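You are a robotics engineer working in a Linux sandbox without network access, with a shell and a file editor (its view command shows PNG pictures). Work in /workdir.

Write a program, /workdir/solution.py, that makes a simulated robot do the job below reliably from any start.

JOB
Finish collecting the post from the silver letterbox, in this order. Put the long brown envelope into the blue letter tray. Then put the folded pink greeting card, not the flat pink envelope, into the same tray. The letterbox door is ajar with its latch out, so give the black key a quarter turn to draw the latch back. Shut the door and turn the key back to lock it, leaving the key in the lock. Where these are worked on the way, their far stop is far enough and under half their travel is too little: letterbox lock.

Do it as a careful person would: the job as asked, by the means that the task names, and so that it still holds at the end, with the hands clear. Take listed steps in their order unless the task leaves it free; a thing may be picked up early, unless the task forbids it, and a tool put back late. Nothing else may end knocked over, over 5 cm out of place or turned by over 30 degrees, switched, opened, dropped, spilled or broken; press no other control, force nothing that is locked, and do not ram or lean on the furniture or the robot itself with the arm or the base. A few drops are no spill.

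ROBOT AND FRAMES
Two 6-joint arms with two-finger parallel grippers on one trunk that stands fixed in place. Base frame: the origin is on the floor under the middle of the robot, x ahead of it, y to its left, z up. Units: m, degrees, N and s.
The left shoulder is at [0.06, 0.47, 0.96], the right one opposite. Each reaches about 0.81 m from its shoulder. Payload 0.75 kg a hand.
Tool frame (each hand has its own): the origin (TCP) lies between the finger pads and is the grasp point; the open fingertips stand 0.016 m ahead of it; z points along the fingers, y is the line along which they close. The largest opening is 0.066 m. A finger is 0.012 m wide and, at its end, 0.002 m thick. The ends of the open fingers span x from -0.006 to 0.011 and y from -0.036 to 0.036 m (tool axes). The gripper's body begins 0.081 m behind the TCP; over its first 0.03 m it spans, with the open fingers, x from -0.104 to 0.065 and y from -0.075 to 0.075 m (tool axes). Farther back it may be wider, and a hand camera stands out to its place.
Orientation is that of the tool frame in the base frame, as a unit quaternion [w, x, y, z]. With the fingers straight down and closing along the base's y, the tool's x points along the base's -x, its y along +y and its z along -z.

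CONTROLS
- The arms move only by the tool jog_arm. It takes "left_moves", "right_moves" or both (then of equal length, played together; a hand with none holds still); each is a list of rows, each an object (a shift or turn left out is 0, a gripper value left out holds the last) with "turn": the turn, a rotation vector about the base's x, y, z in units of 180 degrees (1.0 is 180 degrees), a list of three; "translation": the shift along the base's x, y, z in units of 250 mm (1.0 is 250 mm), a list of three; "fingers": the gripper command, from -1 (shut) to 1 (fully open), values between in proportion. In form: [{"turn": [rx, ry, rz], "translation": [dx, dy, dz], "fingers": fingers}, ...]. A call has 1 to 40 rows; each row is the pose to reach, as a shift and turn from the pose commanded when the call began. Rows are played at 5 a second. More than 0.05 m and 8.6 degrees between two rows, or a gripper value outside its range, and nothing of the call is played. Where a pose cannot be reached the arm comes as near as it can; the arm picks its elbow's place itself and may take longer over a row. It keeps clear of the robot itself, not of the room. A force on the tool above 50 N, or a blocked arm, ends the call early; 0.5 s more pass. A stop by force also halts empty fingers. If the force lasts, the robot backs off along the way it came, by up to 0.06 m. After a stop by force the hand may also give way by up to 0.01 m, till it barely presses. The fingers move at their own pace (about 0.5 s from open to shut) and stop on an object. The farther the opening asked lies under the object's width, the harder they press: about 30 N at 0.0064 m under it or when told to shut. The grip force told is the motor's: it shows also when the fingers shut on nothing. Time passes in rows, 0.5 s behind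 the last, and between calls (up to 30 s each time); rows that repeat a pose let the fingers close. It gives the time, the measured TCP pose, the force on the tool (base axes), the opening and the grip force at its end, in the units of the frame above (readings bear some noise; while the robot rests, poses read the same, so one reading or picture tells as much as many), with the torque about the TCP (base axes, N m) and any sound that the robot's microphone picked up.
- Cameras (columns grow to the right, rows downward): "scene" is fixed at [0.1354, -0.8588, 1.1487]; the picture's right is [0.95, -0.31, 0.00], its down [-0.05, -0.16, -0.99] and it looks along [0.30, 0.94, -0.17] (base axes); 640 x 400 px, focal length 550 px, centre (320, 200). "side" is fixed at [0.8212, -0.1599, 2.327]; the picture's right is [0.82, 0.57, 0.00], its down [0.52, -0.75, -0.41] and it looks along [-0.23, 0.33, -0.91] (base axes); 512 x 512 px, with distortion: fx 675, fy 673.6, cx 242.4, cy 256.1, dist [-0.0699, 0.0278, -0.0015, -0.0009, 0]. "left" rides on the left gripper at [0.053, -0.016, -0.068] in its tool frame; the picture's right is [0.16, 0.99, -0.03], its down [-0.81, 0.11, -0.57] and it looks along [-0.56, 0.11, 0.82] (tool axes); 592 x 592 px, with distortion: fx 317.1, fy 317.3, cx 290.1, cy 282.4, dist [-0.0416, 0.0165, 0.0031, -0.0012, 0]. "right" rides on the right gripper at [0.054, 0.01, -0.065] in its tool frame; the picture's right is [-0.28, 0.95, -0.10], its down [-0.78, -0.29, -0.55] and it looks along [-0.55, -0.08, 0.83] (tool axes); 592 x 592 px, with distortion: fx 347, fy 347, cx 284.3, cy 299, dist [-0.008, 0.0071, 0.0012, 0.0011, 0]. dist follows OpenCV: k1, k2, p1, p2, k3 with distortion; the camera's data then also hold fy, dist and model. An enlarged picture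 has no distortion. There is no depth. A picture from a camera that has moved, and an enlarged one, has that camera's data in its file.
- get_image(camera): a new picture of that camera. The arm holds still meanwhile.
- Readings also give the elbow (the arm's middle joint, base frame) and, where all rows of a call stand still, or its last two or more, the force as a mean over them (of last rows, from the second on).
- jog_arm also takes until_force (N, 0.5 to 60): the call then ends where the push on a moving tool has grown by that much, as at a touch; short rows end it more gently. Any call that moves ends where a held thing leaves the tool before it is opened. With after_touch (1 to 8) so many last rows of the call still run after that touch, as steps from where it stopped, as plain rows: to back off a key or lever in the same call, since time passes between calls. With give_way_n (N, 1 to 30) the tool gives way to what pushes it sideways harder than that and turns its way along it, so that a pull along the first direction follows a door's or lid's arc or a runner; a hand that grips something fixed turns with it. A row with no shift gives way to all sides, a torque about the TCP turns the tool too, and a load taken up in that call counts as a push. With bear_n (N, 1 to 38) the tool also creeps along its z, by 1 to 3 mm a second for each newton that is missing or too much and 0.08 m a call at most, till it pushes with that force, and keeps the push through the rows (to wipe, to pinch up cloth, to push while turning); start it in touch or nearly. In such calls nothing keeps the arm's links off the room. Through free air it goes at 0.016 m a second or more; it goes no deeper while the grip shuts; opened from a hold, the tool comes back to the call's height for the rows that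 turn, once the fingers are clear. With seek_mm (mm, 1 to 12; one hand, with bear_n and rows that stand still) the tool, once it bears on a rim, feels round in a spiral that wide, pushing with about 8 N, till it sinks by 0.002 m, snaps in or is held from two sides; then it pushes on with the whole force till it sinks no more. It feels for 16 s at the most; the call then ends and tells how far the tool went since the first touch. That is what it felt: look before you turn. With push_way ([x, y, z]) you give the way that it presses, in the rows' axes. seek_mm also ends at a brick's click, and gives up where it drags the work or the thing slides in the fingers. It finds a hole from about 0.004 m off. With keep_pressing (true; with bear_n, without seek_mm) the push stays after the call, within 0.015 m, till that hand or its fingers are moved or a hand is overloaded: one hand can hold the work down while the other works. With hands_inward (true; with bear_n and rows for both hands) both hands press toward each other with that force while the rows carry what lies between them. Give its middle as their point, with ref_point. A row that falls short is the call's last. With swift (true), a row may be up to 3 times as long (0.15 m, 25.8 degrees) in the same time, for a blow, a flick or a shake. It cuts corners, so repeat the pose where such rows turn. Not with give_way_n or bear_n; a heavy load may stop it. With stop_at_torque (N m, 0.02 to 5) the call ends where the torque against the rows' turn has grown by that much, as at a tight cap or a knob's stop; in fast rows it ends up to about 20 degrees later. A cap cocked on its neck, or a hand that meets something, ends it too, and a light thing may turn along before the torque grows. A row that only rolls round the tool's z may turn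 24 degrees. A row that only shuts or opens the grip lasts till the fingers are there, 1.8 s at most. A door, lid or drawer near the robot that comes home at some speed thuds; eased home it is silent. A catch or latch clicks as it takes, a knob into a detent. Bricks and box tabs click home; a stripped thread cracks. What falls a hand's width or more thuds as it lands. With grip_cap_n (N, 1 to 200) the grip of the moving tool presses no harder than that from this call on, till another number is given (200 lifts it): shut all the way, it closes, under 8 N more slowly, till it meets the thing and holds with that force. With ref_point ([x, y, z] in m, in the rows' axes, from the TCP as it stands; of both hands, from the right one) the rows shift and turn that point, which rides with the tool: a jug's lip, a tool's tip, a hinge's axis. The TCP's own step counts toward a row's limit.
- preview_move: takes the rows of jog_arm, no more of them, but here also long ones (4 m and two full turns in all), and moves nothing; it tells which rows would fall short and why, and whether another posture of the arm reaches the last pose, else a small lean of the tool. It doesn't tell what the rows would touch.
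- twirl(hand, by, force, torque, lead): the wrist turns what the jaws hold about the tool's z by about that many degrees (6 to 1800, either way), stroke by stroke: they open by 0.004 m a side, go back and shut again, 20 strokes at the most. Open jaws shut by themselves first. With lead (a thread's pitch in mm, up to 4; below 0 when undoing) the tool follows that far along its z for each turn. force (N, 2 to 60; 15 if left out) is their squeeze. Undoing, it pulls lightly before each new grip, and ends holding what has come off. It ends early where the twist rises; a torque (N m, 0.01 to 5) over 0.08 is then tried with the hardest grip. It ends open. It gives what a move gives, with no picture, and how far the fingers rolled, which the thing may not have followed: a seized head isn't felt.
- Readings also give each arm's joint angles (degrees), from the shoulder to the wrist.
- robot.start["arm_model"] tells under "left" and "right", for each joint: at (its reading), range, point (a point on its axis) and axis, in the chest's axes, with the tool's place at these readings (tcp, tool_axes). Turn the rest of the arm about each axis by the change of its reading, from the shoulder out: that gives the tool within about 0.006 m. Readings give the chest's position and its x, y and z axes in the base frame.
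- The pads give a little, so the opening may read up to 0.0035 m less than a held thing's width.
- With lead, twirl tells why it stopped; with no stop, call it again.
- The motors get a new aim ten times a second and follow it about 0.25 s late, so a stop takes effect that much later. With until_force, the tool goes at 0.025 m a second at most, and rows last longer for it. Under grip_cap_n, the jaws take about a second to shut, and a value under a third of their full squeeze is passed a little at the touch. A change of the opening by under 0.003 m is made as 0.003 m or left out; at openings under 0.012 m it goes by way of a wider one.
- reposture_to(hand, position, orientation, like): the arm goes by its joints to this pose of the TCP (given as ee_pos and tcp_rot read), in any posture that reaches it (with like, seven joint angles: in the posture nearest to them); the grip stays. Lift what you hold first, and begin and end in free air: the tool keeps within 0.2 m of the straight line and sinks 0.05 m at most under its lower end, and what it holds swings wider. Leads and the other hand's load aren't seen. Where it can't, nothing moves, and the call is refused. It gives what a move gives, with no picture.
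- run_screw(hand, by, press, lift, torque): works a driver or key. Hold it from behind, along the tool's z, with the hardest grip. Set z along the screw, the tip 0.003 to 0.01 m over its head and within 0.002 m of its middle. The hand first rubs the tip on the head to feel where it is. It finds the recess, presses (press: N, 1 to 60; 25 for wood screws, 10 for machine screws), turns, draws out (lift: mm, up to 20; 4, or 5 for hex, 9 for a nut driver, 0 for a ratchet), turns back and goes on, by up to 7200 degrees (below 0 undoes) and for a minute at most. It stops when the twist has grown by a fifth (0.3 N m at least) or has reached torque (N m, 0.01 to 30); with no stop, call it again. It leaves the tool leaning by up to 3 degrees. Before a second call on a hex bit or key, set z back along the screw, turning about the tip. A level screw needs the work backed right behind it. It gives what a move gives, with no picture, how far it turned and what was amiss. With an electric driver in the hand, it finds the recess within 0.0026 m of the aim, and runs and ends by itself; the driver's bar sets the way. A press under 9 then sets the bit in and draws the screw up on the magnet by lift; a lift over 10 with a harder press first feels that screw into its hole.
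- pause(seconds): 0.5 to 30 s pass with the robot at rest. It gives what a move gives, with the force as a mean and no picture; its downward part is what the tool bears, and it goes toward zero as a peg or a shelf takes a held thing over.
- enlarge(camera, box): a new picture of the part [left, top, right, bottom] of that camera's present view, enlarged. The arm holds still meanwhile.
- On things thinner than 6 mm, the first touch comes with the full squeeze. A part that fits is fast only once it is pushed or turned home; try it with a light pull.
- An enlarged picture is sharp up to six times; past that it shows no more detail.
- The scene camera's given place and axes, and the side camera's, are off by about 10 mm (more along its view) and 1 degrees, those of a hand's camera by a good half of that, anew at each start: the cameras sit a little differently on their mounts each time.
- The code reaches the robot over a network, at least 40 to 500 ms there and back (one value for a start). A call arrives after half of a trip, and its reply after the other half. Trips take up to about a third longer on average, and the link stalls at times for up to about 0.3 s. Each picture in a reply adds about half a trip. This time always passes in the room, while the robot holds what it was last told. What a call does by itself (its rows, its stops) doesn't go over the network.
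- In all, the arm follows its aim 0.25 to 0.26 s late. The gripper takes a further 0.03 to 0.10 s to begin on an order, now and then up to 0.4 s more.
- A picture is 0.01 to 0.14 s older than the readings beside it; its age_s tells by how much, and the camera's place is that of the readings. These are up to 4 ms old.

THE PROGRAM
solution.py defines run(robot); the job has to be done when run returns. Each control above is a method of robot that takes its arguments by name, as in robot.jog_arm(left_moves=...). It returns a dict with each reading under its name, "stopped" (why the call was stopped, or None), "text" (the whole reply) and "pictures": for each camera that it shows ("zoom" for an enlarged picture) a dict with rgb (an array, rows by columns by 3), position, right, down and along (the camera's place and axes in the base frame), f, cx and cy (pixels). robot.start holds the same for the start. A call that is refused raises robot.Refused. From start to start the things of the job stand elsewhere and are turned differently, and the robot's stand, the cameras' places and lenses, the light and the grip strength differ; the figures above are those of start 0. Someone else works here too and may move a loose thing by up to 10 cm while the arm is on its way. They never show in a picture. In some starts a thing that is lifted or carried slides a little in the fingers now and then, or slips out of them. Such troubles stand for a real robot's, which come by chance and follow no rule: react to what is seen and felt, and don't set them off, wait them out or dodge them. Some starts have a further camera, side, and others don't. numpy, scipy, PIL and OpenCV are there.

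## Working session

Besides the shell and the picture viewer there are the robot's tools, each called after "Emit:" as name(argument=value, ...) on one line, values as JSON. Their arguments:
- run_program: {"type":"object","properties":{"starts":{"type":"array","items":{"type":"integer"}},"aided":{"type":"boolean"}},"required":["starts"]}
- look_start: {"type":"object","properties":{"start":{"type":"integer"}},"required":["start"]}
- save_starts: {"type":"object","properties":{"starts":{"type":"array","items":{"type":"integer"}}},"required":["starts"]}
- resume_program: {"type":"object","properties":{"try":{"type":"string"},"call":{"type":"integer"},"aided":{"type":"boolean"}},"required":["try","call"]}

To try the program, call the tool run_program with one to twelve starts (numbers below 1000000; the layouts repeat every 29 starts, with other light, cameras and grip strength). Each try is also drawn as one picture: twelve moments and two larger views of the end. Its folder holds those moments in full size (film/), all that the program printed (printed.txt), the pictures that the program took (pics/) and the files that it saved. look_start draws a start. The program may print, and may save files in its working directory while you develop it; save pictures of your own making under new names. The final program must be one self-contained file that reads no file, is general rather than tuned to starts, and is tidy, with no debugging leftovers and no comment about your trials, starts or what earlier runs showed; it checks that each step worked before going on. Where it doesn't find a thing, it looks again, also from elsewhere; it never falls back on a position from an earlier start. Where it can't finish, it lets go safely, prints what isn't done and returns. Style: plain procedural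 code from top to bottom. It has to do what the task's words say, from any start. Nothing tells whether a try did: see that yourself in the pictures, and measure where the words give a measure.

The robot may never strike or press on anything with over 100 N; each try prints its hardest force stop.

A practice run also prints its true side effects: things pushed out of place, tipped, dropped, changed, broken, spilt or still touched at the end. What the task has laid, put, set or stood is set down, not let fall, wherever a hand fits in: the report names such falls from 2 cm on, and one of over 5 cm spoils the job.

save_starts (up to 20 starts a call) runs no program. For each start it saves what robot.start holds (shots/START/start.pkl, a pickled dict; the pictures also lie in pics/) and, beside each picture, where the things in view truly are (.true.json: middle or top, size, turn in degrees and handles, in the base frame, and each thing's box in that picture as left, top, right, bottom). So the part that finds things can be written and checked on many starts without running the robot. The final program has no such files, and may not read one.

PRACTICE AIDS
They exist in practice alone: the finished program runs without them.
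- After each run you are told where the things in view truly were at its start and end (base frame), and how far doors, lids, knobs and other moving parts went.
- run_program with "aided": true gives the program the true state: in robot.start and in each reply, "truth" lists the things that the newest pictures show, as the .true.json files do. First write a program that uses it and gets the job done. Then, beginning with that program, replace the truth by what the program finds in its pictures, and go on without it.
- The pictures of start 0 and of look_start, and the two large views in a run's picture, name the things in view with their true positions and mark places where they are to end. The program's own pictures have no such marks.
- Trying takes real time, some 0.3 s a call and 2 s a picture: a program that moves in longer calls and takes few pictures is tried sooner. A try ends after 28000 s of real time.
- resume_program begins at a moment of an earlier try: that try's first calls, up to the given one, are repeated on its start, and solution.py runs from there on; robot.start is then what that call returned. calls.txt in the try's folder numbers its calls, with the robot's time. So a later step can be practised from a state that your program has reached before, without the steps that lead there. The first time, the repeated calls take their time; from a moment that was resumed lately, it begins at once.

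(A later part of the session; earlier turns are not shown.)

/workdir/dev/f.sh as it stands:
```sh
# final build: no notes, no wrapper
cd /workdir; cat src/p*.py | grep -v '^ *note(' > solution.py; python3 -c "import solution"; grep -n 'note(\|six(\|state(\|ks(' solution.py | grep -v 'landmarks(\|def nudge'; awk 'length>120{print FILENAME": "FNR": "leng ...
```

```bash
cd /workdir; cp -r src src_080; sh dev/f.sh; wc solution.py; sed -n 135,560p solution.py
```

```text
1782 solution.py
 1782 10508 85734 solution.py

# Each arm's true joint angles are those that it reads plus an offset, which the cameras measure.
arms = {hand: {"offset": np.zeros(6), "trim": np.zeros(6), "slipped": False} for hand in HANDS}


def set_offset(hand, offset):
    joints = arms[hand]["read"] + offset
    arms[hand].update(offset=offset, joints=joints, pose=tool_pose(hand, joints))


def take_readings(reply):
    for hand in HANDS:
        w, x, y, z = reply[hand + "_tcp_rot"]
        pose = shift(*reply[hand + "_ee_pos"])
        pose[:3, :3] = Rotation.from_quat([x, y, z, w]).as_matrix()
        joints = np.delete(reply[hand + "_joint angles"], 2) * JOINT_SIGN[hand]
        finer = joints_for(hand, pose, 1 if joints[4] > 0 else -1)
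        arms[hand].update(opening=reply[hand + "_grip_width"],
                          read=finer if np.abs(finer - joints).max() < 0.7 else joints)
        set_offset(hand, arms[hand]["offset"])


def command_for(hand, joints, way):
    """The command that brings the soft joints to these angles, moving each the given way."""
    load = 0.4 + 4.0 * np.sin(np.radians(joints[1] + joints[2]))
    load += 6.6 * np.sin(np.radians(joints[1] + ELBOW_OFFSET))
    sag = np.array([0, 0.17 + 0.159 * load, 0.3, 0, 0.17, 0])
    friction = np.array([0.14, 0.44 + 0.089 * abs(load), 0.42, 0.15, 0.27, 0.1])
    return joints - arms[hand]["offset"] - arms[hand]["trim"] - sag + way * friction


def reposture(robot, hand, command):
    """Go to a command by the joints. Returns whether the arm did."""
    pose = tool_pose(hand, command)
    x, y, z, w = Rotation.from_matrix(pose[:3, :3]).as_quat()
    try:
        reply = robot.reposture_to(hand=hand, position=pose[:3, 3].tolist(), orientation=[w, x, y, z],
                                   like=np.insert(command * JOINT_SIGN[hand], 2, 0).tolist())
    except robot.Refused:
        return False
    take_readings(reply)
    arms[hand]["aim"] = arms[hand]["read"] if reply["stopped"] else command
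    return not reply["stopped"]


def reset_aim(robot, hand):
    """Command the pose that the arm rests in, so that later rows count from a known pose."""
    arms[hand]["aim"] = arms[hand]["read"]
    reposture(robot, hand, command_for(hand, arms[hand]["joints"], 0))


def subdivide(hand, start, end, step, angle):
    """Joint angles from start (left out) to end, so close that the tool moves by step and angle."""
    probe = tool_pose(hand, np.linspace(start, end, 9))
    moves = np.linalg.norm(np.diff(probe[:, :3, 3], axis=0), axis=1)
    traces = np.einsum("nij,nij->n", probe[1:, :3, :3], probe[:-1, :3, :3])
    spins = np.degrees(np.arccos(np.clip((traces - 1) / 2, -1, 1)))
    count = max(8 * moves.max() / step, 8 * spins.max() / angle, np.abs(end - start).max() / angle)
    return list(np.linspace(start, end, int(count) + 2)[1:])


def play(robot, hand, commands, opening, **options):
    """Send joint commands as tool rows. Returns whether all of them were played."""
    arm = arms[hand]
    for first in range(0, len(commands), 40):
        chunk, rows = commands[first:first + 40], []
        for pose in tool_pose(hand, chunk):
            move, spin = difference(tool_pose(hand, arm["aim"]), pose)
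            rows.append({"translation": (move / 0.25).tolist(), "turn": (spin / 180).tolist()})
            if opening is not None:
                rows[-1]["fingers"] = float(2 * opening / FULL_OPENING - 1)
        try:
            reply = robot.jog_arm(**{hand + "_moves": rows}, **options)
        except robot.Refused:
            reset_aim(robot, hand)
            return False
        take_readings(reply)
        arm.update(aim=chunk[-1], slipped="left the tool" in str(reply["stopped"]))
        if reply["stopped"] or "out of reach" in reply["text"] or np.abs(arm["read"] - arm["aim"]).max() > 12:
            reset_aim(robot, hand)
            return False
    return True


def aimed_by_wrist(hand, joints, pose):
    """The joint angles with the wrist turned so that the pads come nearest to their place in a pose."""
    wrist = apply(tool_pose(hand, joints), [0, 0, -WRIST_TO_TCP])
    arm = pose[:3, :3] @ (PADS + [0, 0, WRIST_TO_TCP])
    wanted = apply(pose, PADS) - wrist
    aimed = nudge([*wrist, *np.cross(arm, wanted) / (arm @ wanted)])
    aimed[:3, :3] = aimed[:3, :3] @ pose[:3, :3]
    return joints + wrap(joints_for(hand, aimed @ shift(z=WRIST_TO_TCP), np.sign(joints[4])) - joints)


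def within_range(hand, joints):
    """The nearest joint angles that the arm has; the wrist makes up for shoulder and elbow."""
    offset = arms[hand]["offset"]
    nearest = np.clip(joints, JOINT_LOW - 2 + offset, JOINT_HIGH + 0.3 + offset)
    return nearest if np.allclose(nearest[:3], joints[:3]) else aimed_by_wrist(hand, nearest, tool_pose(hand, joints))


def with_wrist_flips(start, path):
    """Add corners so that the other joints rest while the wrist bends through straight."""
    corners = [start]
    for corner in path:
        last = corners[-1]
        if last[4] * corner[4] < 0:
            straight = last + (corner - last) * last[4] / (last[4] - corner[4])
            corners += [straight + [0, 0, 0, 0, np.clip(end[4], -18, 18), 0] for end in (last, corner)]
        corners.append(corner)
    return corners[1:]


def follow(robot, hand, path, step=0.035, opening=None, swift=False):
    """Move through joint angles. Returns whether the move ran to its end."""
    arm = arms[hand]
    previous = resting = arm["joints"]
    commands, way = [arm["aim"]], np.zeros(6)
    for corner in with_wrist_flips(previous, [within_range(hand, joints) for joints in path]):
        for previous in subdivide(hand, previous, corner, step, min(7.5, 3 + 200 * step)):
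            moving = np.abs(previous - resting) > 0.1
            way = np.where(moving, np.sign(previous - resting), way)
            resting = np.where(moving, previous, resting)
            commands += subdivide(hand, commands[-1], command_for(hand, previous, way), 0.048, 8.3)
    return play(robot, hand, commands[:0:-3 if swift else -1][::-1], opening, swift=swift)


def straight_path(hand, joints, poses, step=0.015):
    """Joint angles that lead the tool from a posture straight through the poses."""
    way = [tool_pose(hand, joints)]
    for pose in np.reshape(poses, (-1, 4, 4)):
        way.extend(between(way[-1], pose, step))
    path = joints_for(hand, np.array(way[1:]), np.sign(joints[4]))
    return np.unwrap(np.vstack([joints, path]), period=360, axis=0)[1:]


def glide(robot, hand, poses, step=0.015, opening=None):
    return follow(robot, hand, straight_path(hand, arms[hand]["joints"], poses, step), 1.2 * step, opening)


def pads_miss(hand, pose):
    """How far the pads lie beside and short of their place in the given pose."""
    miss = apply(inverse(arms[hand]["pose"]) @ pose, PADS) - PADS
    return np.hypot(*miss[:2]), miss[2]


def settle(robot, hand, pose, tolerance=0.002):
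    """Go to a pose in free air and correct until the readings agree with it."""
    arm = arms[hand]
    for _ in range(8):
        beside, short = pads_miss(hand, pose)
        turned = np.linalg.norm(difference(arm["pose"], pose)[1])
        if beside > 0.008 or abs(short) > 1.5 * tolerance or turned > 5:
            goal = within_range(hand, straight_path(hand, arm["joints"], pose)[-1])
            if not glide(robot, hand, pose):
                return False
            arm["trim"] = np.clip(arm["trim"] + 0.3 * np.clip(arm["joints"] - goal, -1, 1), -1.5, 1.5)
        elif beside > tolerance:
            follow(robot, hand, [aimed_by_wrist(hand, arm["joints"], pose)])
        else:
            break
    return np.hypot(*pads_miss(hand, pose)) < 0.005


def set_opening(robot, hand, opening, squeeze=FULL_SQUEEZE):
    play(robot, hand, [command_for(hand, arms[hand]["joints"], 0)] * 3, opening, grip_cap_n=squeeze)


# ---------------------------------------------------------------- shapes
# Sizes are nominal; the cameras measure the factor scene["scale"] that they are multiplied by.

STAND_TOP = np.array(list(itertools.product(np.linspace(-0.25, 0.2, 16), np.linspace(-0.62, 0.62, 40), [0.82])))
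ARM_FEET = [place + [0, 0, z] + ring(radius)
            for place in SHOULDER.values() for z, radius in ((-0.11, 0.09), (-0.05, 0.075), (0.02, 0.06))]
BOX_HALF = np.array([0.048, 0.103, 0.14])  # x runs into the box, y towards the hinge
BOX_HINGE = np.array([-0.0428, 0.0823, -0.003])  # from the box's middle, level with the lock
BOX_UNDER_ENVELOPE, AJAR = np.array([-0.0095, -0.028, -0.14]), 25  # first guesses for the search
ENVELOPE_LENGTH, ENVELOPE_WIDTH = 0.22, 0.115
TRAY_LENGTH, TRAY_WIDTH, TRAY_HEIGHT = 0.3255, 0.2395, 0.06
CARD_HEIGHT, CARD_WIDTH, CARD_SPREAD = 0.1415, 0.1015, 15.5

# The door's frame has its origin where the lock's axis meets the panel; x runs into the box.
DOOR_HINGE = np.array([0.002, 0.1388, 0.0])
DOOR_EXTENT = np.array([[-0.006, -0.031, -0.121], [0.008, 0.141, 0.127]])
KEY_BOW, BOW_RADIUS, BOW_THICKNESS = np.array([-0.015, 0.0, 0.0]), 0.0112, 0.005
PUSH_SPOT = np.array([-0.004, 0.0, 0.04])

# The picture on the door, by how much blue light its inks take: leaves, lettering and a bouquet.
PRINT_CELL, PRINT_LEFT, PRINT_TOP, PRINT_SHADES = 0.003, 0.126, 0.0945, " .:-=+*#%@"
DOOR_PRINT = """
|+++*+#+*.                            .:-++==+|
|++++++=*                             :*+=+===|
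|=++==+:=.                            ::==*+=+|
|=+=+==:--                            =---=-==|
|-==+-::                                .:.=--|
|:.:=. =                                +  :-=|
|=:-.  .                                :  -: |
|=  -                                      .- |
|   :  .                                   -  |
|      ....                                   |
|      :..                                    |
|                                             |
|                                             |
|                                             |
|                                             |
|                                             |
|        .     .     -   := .=    .* .=- .    |
|        +.    :*.:#::   =+  %:-  -*+=#+==    |
|      .:=*    .* -%-:   #:::::-. =.#:::#     |
|      :#.-    == -*=*  .@:.::--   ++.-:=:    |
|     --#   +  -*:++=*= :%:.::--  :%*=%:++    |
|     *-#  .=+ -* :..:   #:.:.::  :@#-%-++    |
|    =*:#  +-* -#-#.:%   #:++ =*  =#+%@-*+    |
|    ...%--%:  -#.%.:%   #:++.=*  .+= #:++    |
|       =**=    . =..:   = :: :.   -: =.-:    |
|                                             |
|                          ::                 |
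|                          --.                |
|                     ...::--    .            |
|                   .:--=+-==: ...            |
|                 -=--=+**+++=--:             |
|              .  :===-=*#++*+=-.: :.         |
|              .::-=*+**=**+++*+=:--:         |
|              ::=-++=##+=+++*#*=-=:          |
|              .:=-=++#**-*#**#*+--           |
|             ::-=*##+**++*+**+++=-           |
|             .--=#%#*=+*+*+**#***:           |
|             .=:*#%*-  +-:=-==+++=.          |
|            ..+=*##=: .-:+-:=++==-           |
|            :-=-++*=:.-. =*+-*=++-.          |
|           :-===++=+=== .-+-=##++-:.         |
|            :.-+*++**#*--*+-=*#+-.:.         |
|             :.:=+===%#*###++**=-            |
|             :   +==+%+=*%##-=-.             |
|                 :.:-#*=+**+-.               |
|                      *%=+-:-.               |
|                      .+    -.               |
|                     ..:   .-.               |
|                       .                     |
|                     .-*:                    |
|                    -=#*++.                  |
|                   .-+**===                  |
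|                    -=*+=-=                  |
|                   .-:+=---                  |
|                   ..:=-...                  |
|                      .                      |
"""


def box_corners(low, high):
    return np.array(list(itertools.product(*zip(low, high))))


def wall(start, end, height):
    return np.array([[*start, 0], [*end, 0], [*end, height], [*start, height]])


def tray_parts():
    """Floor and walls; the side towards +x is low between two corner stubs."""
    x, y = TRAY_LENGTH / 2, TRAY_WIDTH / 2
    rim = [(x, y - 0.025), (x, y), (-x, y), (-x, -y), (x, -y), (x, 0.025 - y)]
    walls = [wall(a, b, TRAY_HEIGHT) for a, b in zip(rim, rim[1:])]
    return walls + [box_corners((-x, -y, 0), (x, y, 0.007))]


def card_parts():
    """Two leaves standing on their lower edges; they open towards +x."""
    x, y = CARD_WIDTH * turn(Z, CARD_SPREAD)[:2, 0]
    return [wall((-x / 2, 0), (x / 2, side * y), CARD_HEIGHT) for side in (-1, 1)]


def rectangle(x, y):
    return np.array([(-1, -1, 0), (1, -1, 0), (1, 1, 0), (-1, 1, 0)]) * [x, y, 0] / 2


def fallen_card_parts():
    """One leaf lying flat and the other rising over it; they open towards +x."""
    leaf = rectangle(CARD_WIDTH, CARD_HEIGHT)
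    return [leaf, apply(shift(-CARD_WIDTH / 2) @ turn(Y, -2 * CARD_SPREAD) @ shift(CARD_WIDTH / 2), leaf)]


def finger_parts(opening, whole=False):
    """The fingers' tips, or the whole fingers, in the tool frame."""
    points = [(-2.6, 0, 16), (7.3, 0, 16), (-2.6, 1.5, 16), (7.3, 1.5, 16),
              (-14.7, 3.2, -20), (12, 3.2, -20), (-12, 16.6, -20), (14.8, 16.6, -20)]
    if whole:
        points += [(-32, 4, -70), (-32, 36, -70), (22, 4, -55), (22, 34, -50)]
    points = np.array(points) / 1000 + [0, opening / 2, 0]
    return [points, points * [1, -1, 1]]


# Each shape is a list of convex parts, given by their corners.
SHAPES = {"envelope": [rectangle(ENVELOPE_WIDTH, ENVELOPE_LENGTH)], "tray": tray_parts(),
          "card": card_parts(), "fallen card": fallen_card_parts()}
LEVELS = {"envelope": 2 * BOX_HALF[2], "door": BOX_HALF[2] + BOX_HINGE[2]}  # the others stand on the desk


# ---------------------------------------------------------------- what is believed
# One vector holds all unknowns, with a covariance; every good sighting improves it.

JOINT_DOUBT = (0.7, 0.7, 0.7, 2.2, 1.8, 2.4)  # offsets of an arm's joints
CAMERA_DOUBT = (0.01, 0.01, 0.015, 0.014, 0.014, 0.014)  # error of a fixed camera's pose
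PLACE_DOUBT = (0.1, 0.1, 0.002, 30)  # a thing's x, y, nominal height over the desk, and heading
DOUBTS = {"room": (0.06, 0.06), "left": JOINT_DOUBT, "right": JOINT_DOUBT,
          "scene": CAMERA_DOUBT, "side": CAMERA_DOUBT, **dict.fromkeys([*SHAPES, "door"], PLACE_DOUBT)}
SLOT = {name: slice(end - len(DOUBTS[name]), end)
        for name, end in zip(DOUBTS, itertools.accumulate(map(len, DOUBTS.values())))}

belief = {"covariance": np.diag(np.concatenate(list(DOUBTS.values())) ** 2)}
belief["mean"] = np.pad([1.03, 0.71], (0, len(belief["covariance"]) - 2))  # scale and desk height first
scene = {}  # the scale, the desk's height and the poses of the things, as they are believed to be
mounts = {}  # each hand camera's pose in its tool frame
casts = {}  # the colour in which each camera shows white
survey = []  # the first views of the whole workplace
open_views = {}  # a view from each hand with its fingers wide open


def place_of(name, values):
    scale, desk = values[SLOT["room"]]
    x, y, level, yaw = values[SLOT[name]]
    return shift(x, y, desk + scale * level) @ turn(Z, yaw)


def believe(values):
    belief["mean"] = values
    scene["scale"], scene["desk"] = values[SLOT["room"]]
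    scene.update({name: place_of(name, values) for name in scene if name in SLOT})
    for hand in HANDS:
        set_offset(hand, values[SLOT[hand]])


def suppose(name, pose):
    """Forget where a thing was: it is now somewhere near pose."""
    slot, values, covariance = SLOT[name], belief["mean"].copy(), belief["covariance"]
    values[slot] = *pose[:2, 3], LEVELS.get(name, 0), heading(pose[:, 0])
    covariance[slot, :] = covariance[:, slot] = 0
    covariance[slot, slot] = np.diag(PLACE_DOUBT) ** 2
    scene[name] = pose
    believe(values)


def learn(sighting):
    """Improve the belief by a sighting. Returns False, and keeps it, if the two disagree."""
    view, name, match = sighting["view"], sighting["name"], sighting["match"]
    distance = np.linalg.norm(sighting["pose"][:3, 3] - view["pose"][:3, 3])
    blur = np.hypot(0.3, 0.001 * view["lens"][0, 0] / distance)
    weights = 1 / np.hypot(5.5 * blur, 3 * edge_misses(view, sighting["pose"], match) ** 2)
    root = np.linalg.cholesky(belief["covariance"])
    wobble = np.repeat([0.002, 0.006], 3) * (1 if view["camera"] in HANDS else 0.2)

    def misses(steps):
        values = belief["mean"] + root @ steps[6:]
        moved = dict(view, pose=camera_pose(view, values) @ nudge(steps[:6] * wobble))
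        resize = np.diag([values[0] / scene["scale"]] * 3 + [1])
        return np.r_[steps, weights * edge_misses(moved, place_of(name, values) @ resize, match)]

    fit = least_squares(misses, np.zeros(len(root) + 6), method="lm", max_nfev=600)
    if 2 * fit.cost > 35:
        return False
    belief["covariance"] = root @ inverse(fit.jac.T @ fit.jac)[6:, 6:] @ root.T
    believe(belief["mean"] + root @ fit.x[6:])
    return True


# ---------------------------------------------------------------- pictures

def make_view(picture, camera):
    """An undistorted picture with its camera's data."""
    rgb = np.ascontiguousarray(picture["rgb"], np.uint8)
    lens = np.array([[picture["f"], 0, picture["cx"]],
                     [0, picture.get("fy", picture["f"]), picture["cy"]], [0, 0, 1]])
    bend = np.array(picture.get("dist", np.zeros(5)), float)
    maps = cv2.initUndistortRectifyMap(lens, bend, None, lens, rgb.shape[1::-1], cv2.CV_32FC1)
    given = shift(*picture["position"])
    axes = np.transpose([picture["right"], picture["down"], picture["along"]])
    given[:3, :3] = Rotation.from_matrix(axes).as_matrix()
    view = {"camera": camera, "lens": lens, "given": given,
            "rgb": cv2.remap(rgb, *maps, cv2.INTER_LINEAR, borderMode=cv2.BORDER_REPLICATE),
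            "border": cv2.remap(np.ones(rgb.shape[:2], np.uint8), *maps, cv2.INTER_NEAREST) == 0}
    view["smooth"] = cv2.GaussianBlur(view["rgb"].astype(np.float32), (0, 0), 0.9)
    if camera in HANDS:
        view.update(read=arms[camera]["read"], opening=arms[camera]["opening"])
        mounts.setdefault(camera, inverse(tool_pose(camera, view["read"])) @ given)
    place_view(view)
    return view


def camera_pose(view, values):
    camera = view["camera"]
    if camera in HANDS:
        return tool_pose(camera, view["read"] + values[SLOT[camera]]) @ mounts[camera]
    return view["given"] @ nudge(values[SLOT[camera]])


def place_view(view):
    """Put a view where its camera is believed to have been; blank out the robot's fingers and stand."""
    view["pose"] = camera_pose(view, belief["mean"])
    view["screened"] = view["border"].copy()
    if view["camera"] in HANDS:
        view["tool"] = view["pose"] @ inverse(mounts[view["camera"]])
        view["screened"] |= grow(silhouette(view, view["tool"], finger_parts(view["opening"], whole=True)), 4)
    view["blind"] = view["screened"] | silhouette(view, np.eye(4), [STAND_TOP, *ARM_FEET])


def take_view(robot, camera):
    if camera in HANDS:  # let the arm come to rest
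        take_readings(robot.pause(seconds=0.5))
    return make_view(robot.get_image(camera=camera)["pictures"][camera], camera)


def project(view, points):
    seen = (points - view["pose"][:3, 3]) @ view["pose"][:3, :3]
    lens = view["lens"]
    return seen[..., :2] / np.maximum(seen[..., 2:], 0.004) * lens[[0, 1], [0, 1]] + lens[:2, 2]


def rays(view, pixels):
    pixels = np.atleast_2d(pixels)
    return np.c_[pixels, np.ones(len(pixels))] @ inverse(view["lens"]).T @ view["pose"][:3, :3].T


def sample(image, pixels, outside=0.0):
    """Image values at a two-dimensional array of pixel positions."""
    return cv2.remap(image.astype(np.float32, copy=False), np.clip(pixels, -9, 9999).astype(np.float32),
                     None, cv2.INTER_LINEAR, borderValue=outside)
```

```bash
cd /workdir && cat src/p6_post.py | grep -v "^ *note("
```

```text
# ---------------------------------------------------------------- finding things

CLEARLY, FAINTLY = 0.78, 0.25  # scores of sightings


def lookout(hand, inward=0):
    """Posture with the hand high up and looking down, turned that far towards the other arm."""
    waist = turn(Z, -inward if hand == "left" else inward)
    return joints_for(hand, shift(*SHOULDER[hand]) @ waist @ shift(0.25, 0, 0.28) @ pointing(0, 82, 0), 1)


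def overlooking(hand, place):
    return np.r_[heading(place - SHOULDER[hand]), lookout(hand)[1:]]


def park(robot, hand):
    if np.abs(arms[hand]["joints"] - lookout(hand)).max() > 5:
        travel(robot, hand, lookout(hand))


def fixed_views(robot):
    return [take_view(robot, camera) for camera in robot.start["pictures"] if camera not in HANDS]


def get_ready(robot):
    """Raise both arms, survey the workplace and calibrate the cameras."""
    take_readings(robot.start)
    believe(belief["mean"])
    for hand in HANDS:
        survey.append(make_view(robot.start["pictures"][hand], hand))
        reset_aim(robot, hand)
        for inward in (50, 0):
            raised = np.r_[arms[hand]["joints"][0], lookout(hand)[1:]]
            follow(robot, hand, [raised, lookout(hand, inward)], opening=FULL_OPENING)
            survey.append(take_view(robot, hand))
        calibrate_mount(survey[-3:])
        open_views[hand] = survey[-1]
    survey.extend(fixed_views(robot))
    for camera in robot.start["pictures"]:
        calibrate_colours([view for view in survey if view["camera"] == camera])


def view_of_place(robot, place, aside=0.0):
    """A view down on a place from the nearer hand."""
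    hand = min(HANDS, key=lambda hand: np.linalg.norm(place - SHOULDER[hand]))
    facing = shift(*place) @ turn(Z, heading(place - SHOULDER[hand]))
    eye = apply(facing, [-0.1, aside, 1.27 - place[2]])
    posture = viewpoint(open_views[hand], apply(facing, ring(0.17)), overlooking(hand, place), eye=eye)
    park(robot, OTHER[hand])
    travel(robot, hand, posture, opening=FULL_OPENING)
    return take_view(robot, hand)


def find(robot, names, views, place=None):
    """Find a thing that has one of several shapes: in the views, near a place, or all around.

    Returns the name of its shape, or None.
    """
    doubt = max(0.015, np.sqrt(belief["covariance"][1, 1]))
    sweep = list(itertools.product((50, 0, -45, -90, 80), HANDS))
    found, visited = [], []
    for _ in range(16):
        for view, name in itertools.product(views, names):
            place_view(view)
            found += sightings(view, name, scene["desk"] + scene["scale"] * LEVELS.get(name, 0), doubt)
        group = consensus(found)
        if len(group) > 1 and group[0]["score"] > 0.82:
            break
        place = group[0]["pose"][:3, 3] if group else place
        visits = 3 if place is None else sum(np.linalg.norm(place - each) < 0.15 for each in visited)
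        if visits < (3 if group else 1):
            visited.append(place)
            views = [view_of_place(robot, place, (0, 0.2, -0.2)[visits])]
        elif sweep:
            inward, hand = sweep.pop(0)
            travel(robot, hand, lookout(hand, inward), opening=FULL_OPENING)
            views = [take_view(robot, hand)]
        else:
            break
    for name in names:
        scene.pop(name, None)
    if not group or group[0]["score"] < 0.7:
        return None
    name = group[0]["name"]
    suppose(name, group[0]["pose"])
    for each in group:
        alike = track(each["view"], name, shift(*each["pose"][:3, 3]) @ turn(Z, heading(scene[name][:, 0])))
        if alike and alike["score"] > 0.85 * group[0]["score"]:
            learn(alike)
    return name


def place_letterbox():
    """Guess where the letterbox and its door are from the envelope that lies on it."""
    flipped = 180 * (scene["envelope"][0, 0] < 0)
    scene["box"] = scene["envelope"] @ turn(Z, flipped) @ shift(*scene["scale"] * BOX_UNDER_ENVELOPE)
    shut = scene["box"] @ shift(*scene["scale"] * (BOX_HINGE - DOOR_HINGE))
    suppose("door", swung(shut, -AJAR))


def blank_out(view, name):
    """The view with whatever has a thing's colour counted as hiding what is behind it."""
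    hidden = grow(colour_mask(view, name, shaded=True), 5)
    return dict(view, screened=view["screened"] | hidden, blind=view["blind"] | hidden)


def observe(view, name, least=CLEARLY):
    """Learn a thing's place from a view, be it where it was expected or not. Returns if it is clearly seen.

    A poorer sighting, down to the least score, still tells where to look next.
    """
    tracked = track(view, name, scene[name])
    if tracked and tracked["agreement"] > 0.6 and learn(tracked):
        return True
    found = sightings(view, name, scene[name][2, 3], 0.015, shaded=True) + [tracked] * bool(tracked)
    best = max(found, key=lambda each: each["score"], default=None)
    if best is None or best["score"] < least:
        return False
    suppose(name, best["pose"])
    return learn(best) and best["score"] >= CLEARLY


def landmarks(name):
    """Points along a thing's edges."""
    edges = [np.linspace(part, np.roll(part, 1, axis=0), 3, endpoint=False) for part in parts_of(name)]
    return apply(scene[name], np.concatenate(edges, axis=1).reshape(-1, 3))


def near(pose, other, distance, degrees):
    move, spin = difference(pose, other)
    return np.linalg.norm(move) < distance and np.linalg.norm(spin) < degrees


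# ---------------------------------------------------------------- the post

def shows_at_pads(view, name, tool):
    """Whether a thing's colour shows just ahead of the fingertips of a tool pose."""
    ahead = silhouette(view, tool, [box_corners((-0.03, -0.015, 0.005), (0.02, 0.015, 0.08))])
    return colour_mask(view, name, shaded=True)[ahead].sum() > 200


def pick(robot, name, plan):
    """Look at a thing from ever closer, pinch it and lift it. Returns whether it is held."""
    hand, expected, poses = plan["hand"], scene[name], grips_for(name)[0][plan["grip"]]
    park(robot, OTHER[hand])
    overview = viewpoint(open_views[hand], landmarks(name), plan["joints"][0])
    if not (travel(robot, hand, overview, opening=FULL_OPENING)
            and observe(take_view(robot, hand), name) and near(scene[name], expected, 0.03, 15)
            and follow(robot, hand, straight_path(hand, plan["joints"][0], scene[name] @ poses[0])[-1:])):
        return False
    view = take_view(robot, hand)
    if not ((observe(view, name) or shows_at_pads(view, name, scene[name] @ poses[2]))
            and near(scene[name], expected, 0.04, 20)):
        return False
    look, ready, pinching, lifted = scene[name] @ poses
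    opening = 0.036 if name == "card" else 0.042  # one finger has to fit between the card's leaves
    if glide(robot, hand, ready, opening=opening) and settle(robot, hand, ready, 0.004):
        settle(robot, hand, pinching, 0.003)
        set_opening(robot, hand, 0.0)
        if name != "envelope":  # the stiff card is squeezed out of a hard pinch
            set_opening(robot, hand, 0.0, GENTLE_SQUEEZE)
        glide(robot, hand, lifted)
        if arms[hand]["slipped"]:
            return False
        tool = arms[hand]["pose"]
        if near(tool, lifted, 0.045, 20) and shows_at_pads(take_view(robot, hand), name, tool):
            return True
        glide(robot, hand, shift(z=0.004) @ pinching, 0.008)
        set_opening(robot, hand, 0.03)
    glide(robot, hand, [ready, look])
    return False


def set_down(robot, hand, name, grip, place):
    """Set a held thing down as it stood before, but at that place.

    The card would buckle if it were pressed down, so it slides the last bit between loose fingers.
    """
    poses, sheets, _ = grips_for(name)
    look, ready, pinching, _ = shift(z=0.002) @ place @ poses[grip]
    above = rate_grips(hand, name, place @ poses[[grip]], 0.0)[1][0, 3]
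    if travel(robot, hand, above, load_balls(name, sheets[grip]), (name,)):
        settle(robot, hand, shift(z=0.033) @ pinching, 0.004)
        if not arms[hand]["slipped"]:
            glide(robot, hand, shift(z=0.01) @ pinching, 0.006)
            glide(robot, hand, pinching, 0.002, opening=0.006)
            set_opening(robot, hand, 0.03)
            glide(robot, hand, [ready, look])


def confirm_tray(robot, view, name, load):
    """Look at the tray past a held thing, from where it shows best, until its place is sure."""
    hand = view["camera"]
    hover = arms[hand]["joints"]
    for roll in (0, 45, -45, 0):
        posture = viewpoint(view, landmarks("tray"), hover + [0, 0, 0, 0, 0, roll], load, (name,))
        if not travel(robot, hand, posture, load, (name,)):
            break
        if observe(blank_out(take_view(robot, hand), name), "tray", FAINTLY):
            return True
    return False


def deliver(robot, name, hand, grip):
    """Lay a held thing in the tray, or else set it down for a better grip. Returns whether it was laid."""
    load = load_balls(name, grips_for(name)[1][grip])
    sure = False
    for _ in range(5):
        plan, expected = plan_laying(hand, name, grip), scene["tray"]
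        relay = plan_relay(hand, name, grip) if plan["cost"] > RELAY_COST + 1 else plan
        if relay["cost"] < min(plan["cost"] - 1, IMPOSSIBLE):
            set_down(robot, hand, name, grip, relay["place"])
            return False
        if plan["cost"] >= IMPOSSIBLE or not travel(robot, hand, plan["joints"][0], load, (name,)):
            break
        view = blank_out(take_view(robot, hand), name)
        if observe(blank_out(view, "envelope"), "tray") or sure:
            if near(scene["tray"], expected, 0.02, 6):
                lay(robot, hand, scene["tray"] @ inverse(expected) @ plan["poses"], plan["rest"])
                return True
        elif confirm_tray(robot, view, name, load):
            sure = True
        else:
            break
    if not arms[hand]["slipped"]:
        set_down(robot, hand, name, grip, scene[name])
    return False


def lay(robot, hand, poses, rest):
    """Lower a held thing into the tray, let go and rise again.

    Loose fingers guide its edge down the rest of its way, as far as there is room for the hand.
    """
    hover, _, lying = poses
    if not (glide(robot, hand, poses) or arms[hand]["slipped"]):
        glide(robot, hand, lying)
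    lower = shift(*np.outer(rest, np.linspace(0, 1, 8))) @ lying
    part = rate(hand, lower[:, None], obstacles(hand), np.linspace(4, 0, 8))[0].argmin()
    if part and rest.any():
        glide(robot, hand, lower[part], 0.006, opening=0.007)
    set_opening(robot, hand, 0.04)
    clear = arms[hand]["pose"] @ shift(z=-0.045)
    glide(robot, hand, [clear, shift(z=0.08) @ clear, hover])


def lies_in_tray(robot, name):
    """Whether a thing's colour is seen to lie within the tray."""
    for aside in (0, 0.15):
        view = view_of_place(robot, scene["tray"][:3, 3], aside)
        observe(view, "tray")
        place_view(view)
        tray = grow(silhouette(view, scene["tray"], [np.vstack(parts_of("tray"))]), 8) & ~view["blind"]
        floor = silhouette(view, scene["tray"], parts_of("tray")[-1:])
        labels = cv2.connectedComponents(colour_mask(view, name, shaded=True))[1]
        patch = (labels > 0) & np.isin(labels, labels[floor])
        if (patch & tray).sum() > max(0.03 * tray.sum(), 0.7 * patch.sum()):
            return True
    return False


def put_in_tray(robot, names):
    """Bring a thing, in whichever of its shapes it is found, into the tray. Returns whether it is there."""
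    name = next(name for name in names if name in scene)
    for _ in range(7):
        plan, place = plan_picking(name), scene[name][:3, 3]
        if plan["cost"] >= IMPOSSIBLE:
            observe(view_of_place(robot, scene["tray"][:3, 3]), "tray", FAINTLY)
        elif pick(robot, name, plan):
            laid = deliver(robot, name, plan["hand"], plan["grip"])
            place = np.r_[arms[plan["hand"]]["pose"][:2, 3], place[2]]
            del scene[name]
            if laid and lies_in_tray(robot, name):
                return True
        name = find(robot, names, [view_of_place(robot, place, -0.1)] + fixed_views(robot), place)
        if name is None or near(shift(*scene[name][:3, 3]), shift(*scene["tray"][:3, 3]), 0.14, 1):
            return lies_in_tray(robot, names[0])
    return False
```

```bash
cd /workdir && cat src/p4_things.py | grep -v "^ *note("; python3 -m pyflakes solution.py 2>&1 | head; awk 'length>120' solution.py | head; grep -n "note(\|open(\|pickle\|truth" solution.py
```

```text
# ---------------------------------------------------------------- envelope, tray and card

# Middle of the hue, its range to either side, and the least saturation.
COLOURS = {"envelope": (36, 9, 0.33), "tray": (223, 16, 0.27),
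           "card": (342, 17, 0.24), "fallen card": (342, 17, 0.24)}


def parts_of(name):
    return [scene["scale"] * part for part in SHAPES[name]]


def calibrate_colours(views):
    """Find a camera's colour cast from what is bright and nearly grey, leaving out the beige floor."""
    greys = np.vstack([view["smooth"][::4, ::4].reshape(-1, 3) + 1 for view in views])
    greys = greys[greys.sum(axis=1) >= np.median(greys.sum(axis=1))]
    greys /= greys.mean(axis=1, keepdims=True)
    tint = np.ptp(greys, axis=1)
    greys = greys[tint <= max(0.35, np.percentile(tint, 20))]
    warmth = greys[:, 0] - greys[:, 2]
    casts[views[0]["camera"]] = np.median(greys[warmth < np.percentile(warmth, 15) + 0.14], axis=0)


def true_colours(view):
    """Hue, saturation and value, with the cast of light and camera taken out."""
    return np.moveaxis(cv2.cvtColor(np.float32(view["smooth"] / casts[view["camera"]]), cv2.COLOR_RGB2HSV), 2, 0)


def colour_mask(view, name, shaded=False):
    hue, saturation, value = true_colours(view)
    middle, spread, least = COLOURS[name]
    mask = (np.abs(wrap(hue - middle)) < spread) & (saturation > least) & (saturation * value > 5)
    if name == "envelope" and not shaded:
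        mask &= value > 0.8 * np.percentile(value, 75)
    mask = cv2.morphologyEx(np.uint8(mask & ~view["blind"]), cv2.MORPH_OPEN, np.ones((3, 3)))
    return cv2.morphologyEx(mask, cv2.MORPH_CLOSE, np.ones((5, 5)))


def patches(view, mask):
    """The largest patches of a mask, each as its middle and its free edge pixels."""
    contours = cv2.findContours(mask, cv2.RETR_EXTERNAL, cv2.CHAIN_APPROX_NONE)[0]
    found = []
    for contour in sorted(contours, key=cv2.contourArea, reverse=True)[:3]:
        moments = cv2.moments(contour)
        if moments["m00"] < 80:
            break
        rim = contour[:, 0].astype(float)
        along = np.roll(rim, -3, axis=0) - np.roll(rim, 3, axis=0)
        across = (along[:, ::-1] * [-1, 1] / (np.hypot(*along.T)[:, None] + 1e-9))[:, None]
        lines = rim[:, None] + np.arange(-1.5, 2.6, 0.25)[:, None] * across
        contrast = sample(view["smooth"], lines + across) - sample(view["smooth"], lines - across)
        edge = lines[range(len(rim)), np.linalg.norm(contrast, axis=2).argmax(axis=1)]
        edge = edge[sample(view["blind"], lines + across, 1.0).max(axis=1) == 0]
        if len(edge) > 30:
            found.append((np.array([moments["m10"], moments["m01"]]) / moments["m00"], edge))
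    return found


def match_outline(view, name, pose, edge):
    """Pair a hundred or so edge pixels with the nearest points on a thing's outline."""
    points, normals = outline(view, pose, parts_of(name), 2 + len(edge) / 150)
    pixels = edge[::len(edge) // 120 + 1]
    nearest = cdist(pixels, project(view, apply(pose, points))).argmin(axis=1)
    return points[nearest], pixels, normals[nearest]


def outline_support(view, name, pose, edge, tolerance):
    """The share of a thing's outline that is in view, and how well it agrees with the edge there."""
    points, _ = outline(view, pose, parts_of(name), tolerance)
    pixels = project(view, apply(pose, points))
    visible = sample(view["blind"], pixels[None], 1.0)[0] == 0
    near = cdist(pixels[visible], edge[::2]) < tolerance
    return visible.mean(), near.any(axis=1).sum() / (visible.sum() + 1) * np.sqrt(near.any(axis=0).mean())


def fit_shape(view, name, edge, poses, prior, coarse):
    """Fit a thing's shape to edge pixels from several poses and return the best as a sighting."""
    size = np.ptp(edge, axis=0).max()
    fine = 1 + size / 300
    for knees, keep in ((coarse, 4), ((0.04, 0.03, 0.02, 0.01, 0, 0), 1)):
        for knee in np.maximum(np.array(knees) * size, 0.7 * fine):
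            poses = [fit_pose(view, match_outline(view, name, pose, edge), pose, knee, 3 * knee, prior, 2)
                     for pose in poses]
        found = []
        for pose in poses:
            seen, agreement = outline_support(view, name, pose, edge, max(knee / 2, 2 * fine))
            agreement -= 0.01 * np.sum(((pose[:3, 3] - prior[0]) / prior[1]) ** 2)
            found.append({"pose": pose, "agreement": agreement, "score": agreement * seen**0.3})
        found.sort(key=lambda each: -each["score"])
        poses = [each["pose"] for each in found[:keep]]
    return dict(found[0], view=view, name=name, match=match_outline(view, name, poses[0], edge))


def sightings(view, name, height, doubt, shaded=False):
    """Fit a thing's shape to each patch of its colour; it stands at height, give or take doubt."""
    middle_height = np.vstack(parts_of(name))[:, 2].mean()
    yaws = range(0, 180, 45) if name == "envelope" else range(0, 360, 45 if name == "tray" else 30)
    found = []
    for middle, edge in patches(view, colour_mask(view, name, shaded)):
        eye, ray = view["pose"][:3, 3], rays(view, middle)[0]
        depth = (height + middle_height - eye[2]) / min(ray[2], -1e-3)
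        place = eye + ray * np.clip(depth, 0.08, 1.7) - [0, 0, middle_height]
        found.append(fit_shape(view, name, edge, [shift(*place) @ turn(Z, yaw) for yaw in yaws],
                               ([*place[:2], height], [1, 1, doubt]), (0.2, 0.1, 0.06)))
    return found


def track(view, name, pose):
    """The sighting of a thing close to where it is expected, or None."""
    mask = colour_mask(view, name, shaded=True)
    labels = cv2.connectedComponents(mask)[1]
    mask = mask * np.isin(labels, labels[grow(silhouette(view, pose, parts_of(name)), 10)])
    edges = [edge for _, edge in patches(view, mask)]
    if not edges:
        return None
    seeds = [shift(*offset) @ pose for offset in 0.02 * np.vstack([np.zeros(3), np.eye(3), -np.eye(3)])]
    return fit_shape(view, name, np.vstack(edges), seeds, (pose[:3, 3], 0.025), (0.08, 0.06))


def consensus(found):
    """The sightings, best first, that agree on the place which has the most support."""
    def agree(a, b):
        reach = sum(np.linalg.norm(each["pose"][:3, 3] - each["view"]["pose"][:3, 3]) for each in (a, b))
        return a["name"] == b["name"] and np.linalg.norm(a["pose"][:3, 3] - b["pose"][:3, 3]) < 0.04 + 0.08 * reach

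    found = [a for a in found if a["score"] > 0.55
             and min(np.linalg.norm(a["pose"][:3, 3] - SHOULDER[hand]) for hand in HANDS) < 1.0]
    groups = [[b for b in found if agree(a, b)] for a in found]
    group = max(groups, key=lambda group: sum(b["score"] ** 2 for b in group), default=[])
    return sorted(group, key=lambda a: -a["score"] - 0.1 * sum(
        b["score"] * (a["pose"][:3, 0] @ b["pose"][:3, 0] > 0.95) for b in group))
python3.13: No module named pyflakes
```

```bash
cd /workdir && cp solution.py final_081.py; ls runs/078_start6073/; head -c 600 runs/078_start6073/calls.txt
```

```text
calls.txt
film
film.png
pics
printed.txt
solution.py
1 0.9 s reposture_to
2 3.8 s jog_arm
3 5.0 s pause
4 5.2 s get_image
5 7.7 s jog_arm
6 8.9 s pause
7 9.1 s get_image
8 11.3 s reposture_to
9 14.2 s jog_arm
10 15.4 s pause
11 15.6 s get_image
12 18.3 s jog_arm
13 19.4 s pause
14 19.6 s get_image
15 21.3 s get_image
16 21.6 s get_image
17 32.1 s jog_arm
18 33.3 s pause
19 33.5 s get_image
20 34.7 s jog_arm
21 35.9 s pause
22 36.1 s get_image
23 39.0 s jog_arm
24 40.5 s jog_arm
25 41.8 s jog_arm
26 43.5 s jog_arm
27 44.7 s pause
28 44.9 s get_image
29 53.9 s jog_arm
30 58.1 s jog_arm
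31 59.3 s pause
32 59.5 s get_image
33 63.7 s jog_arm
34 65.4 
```

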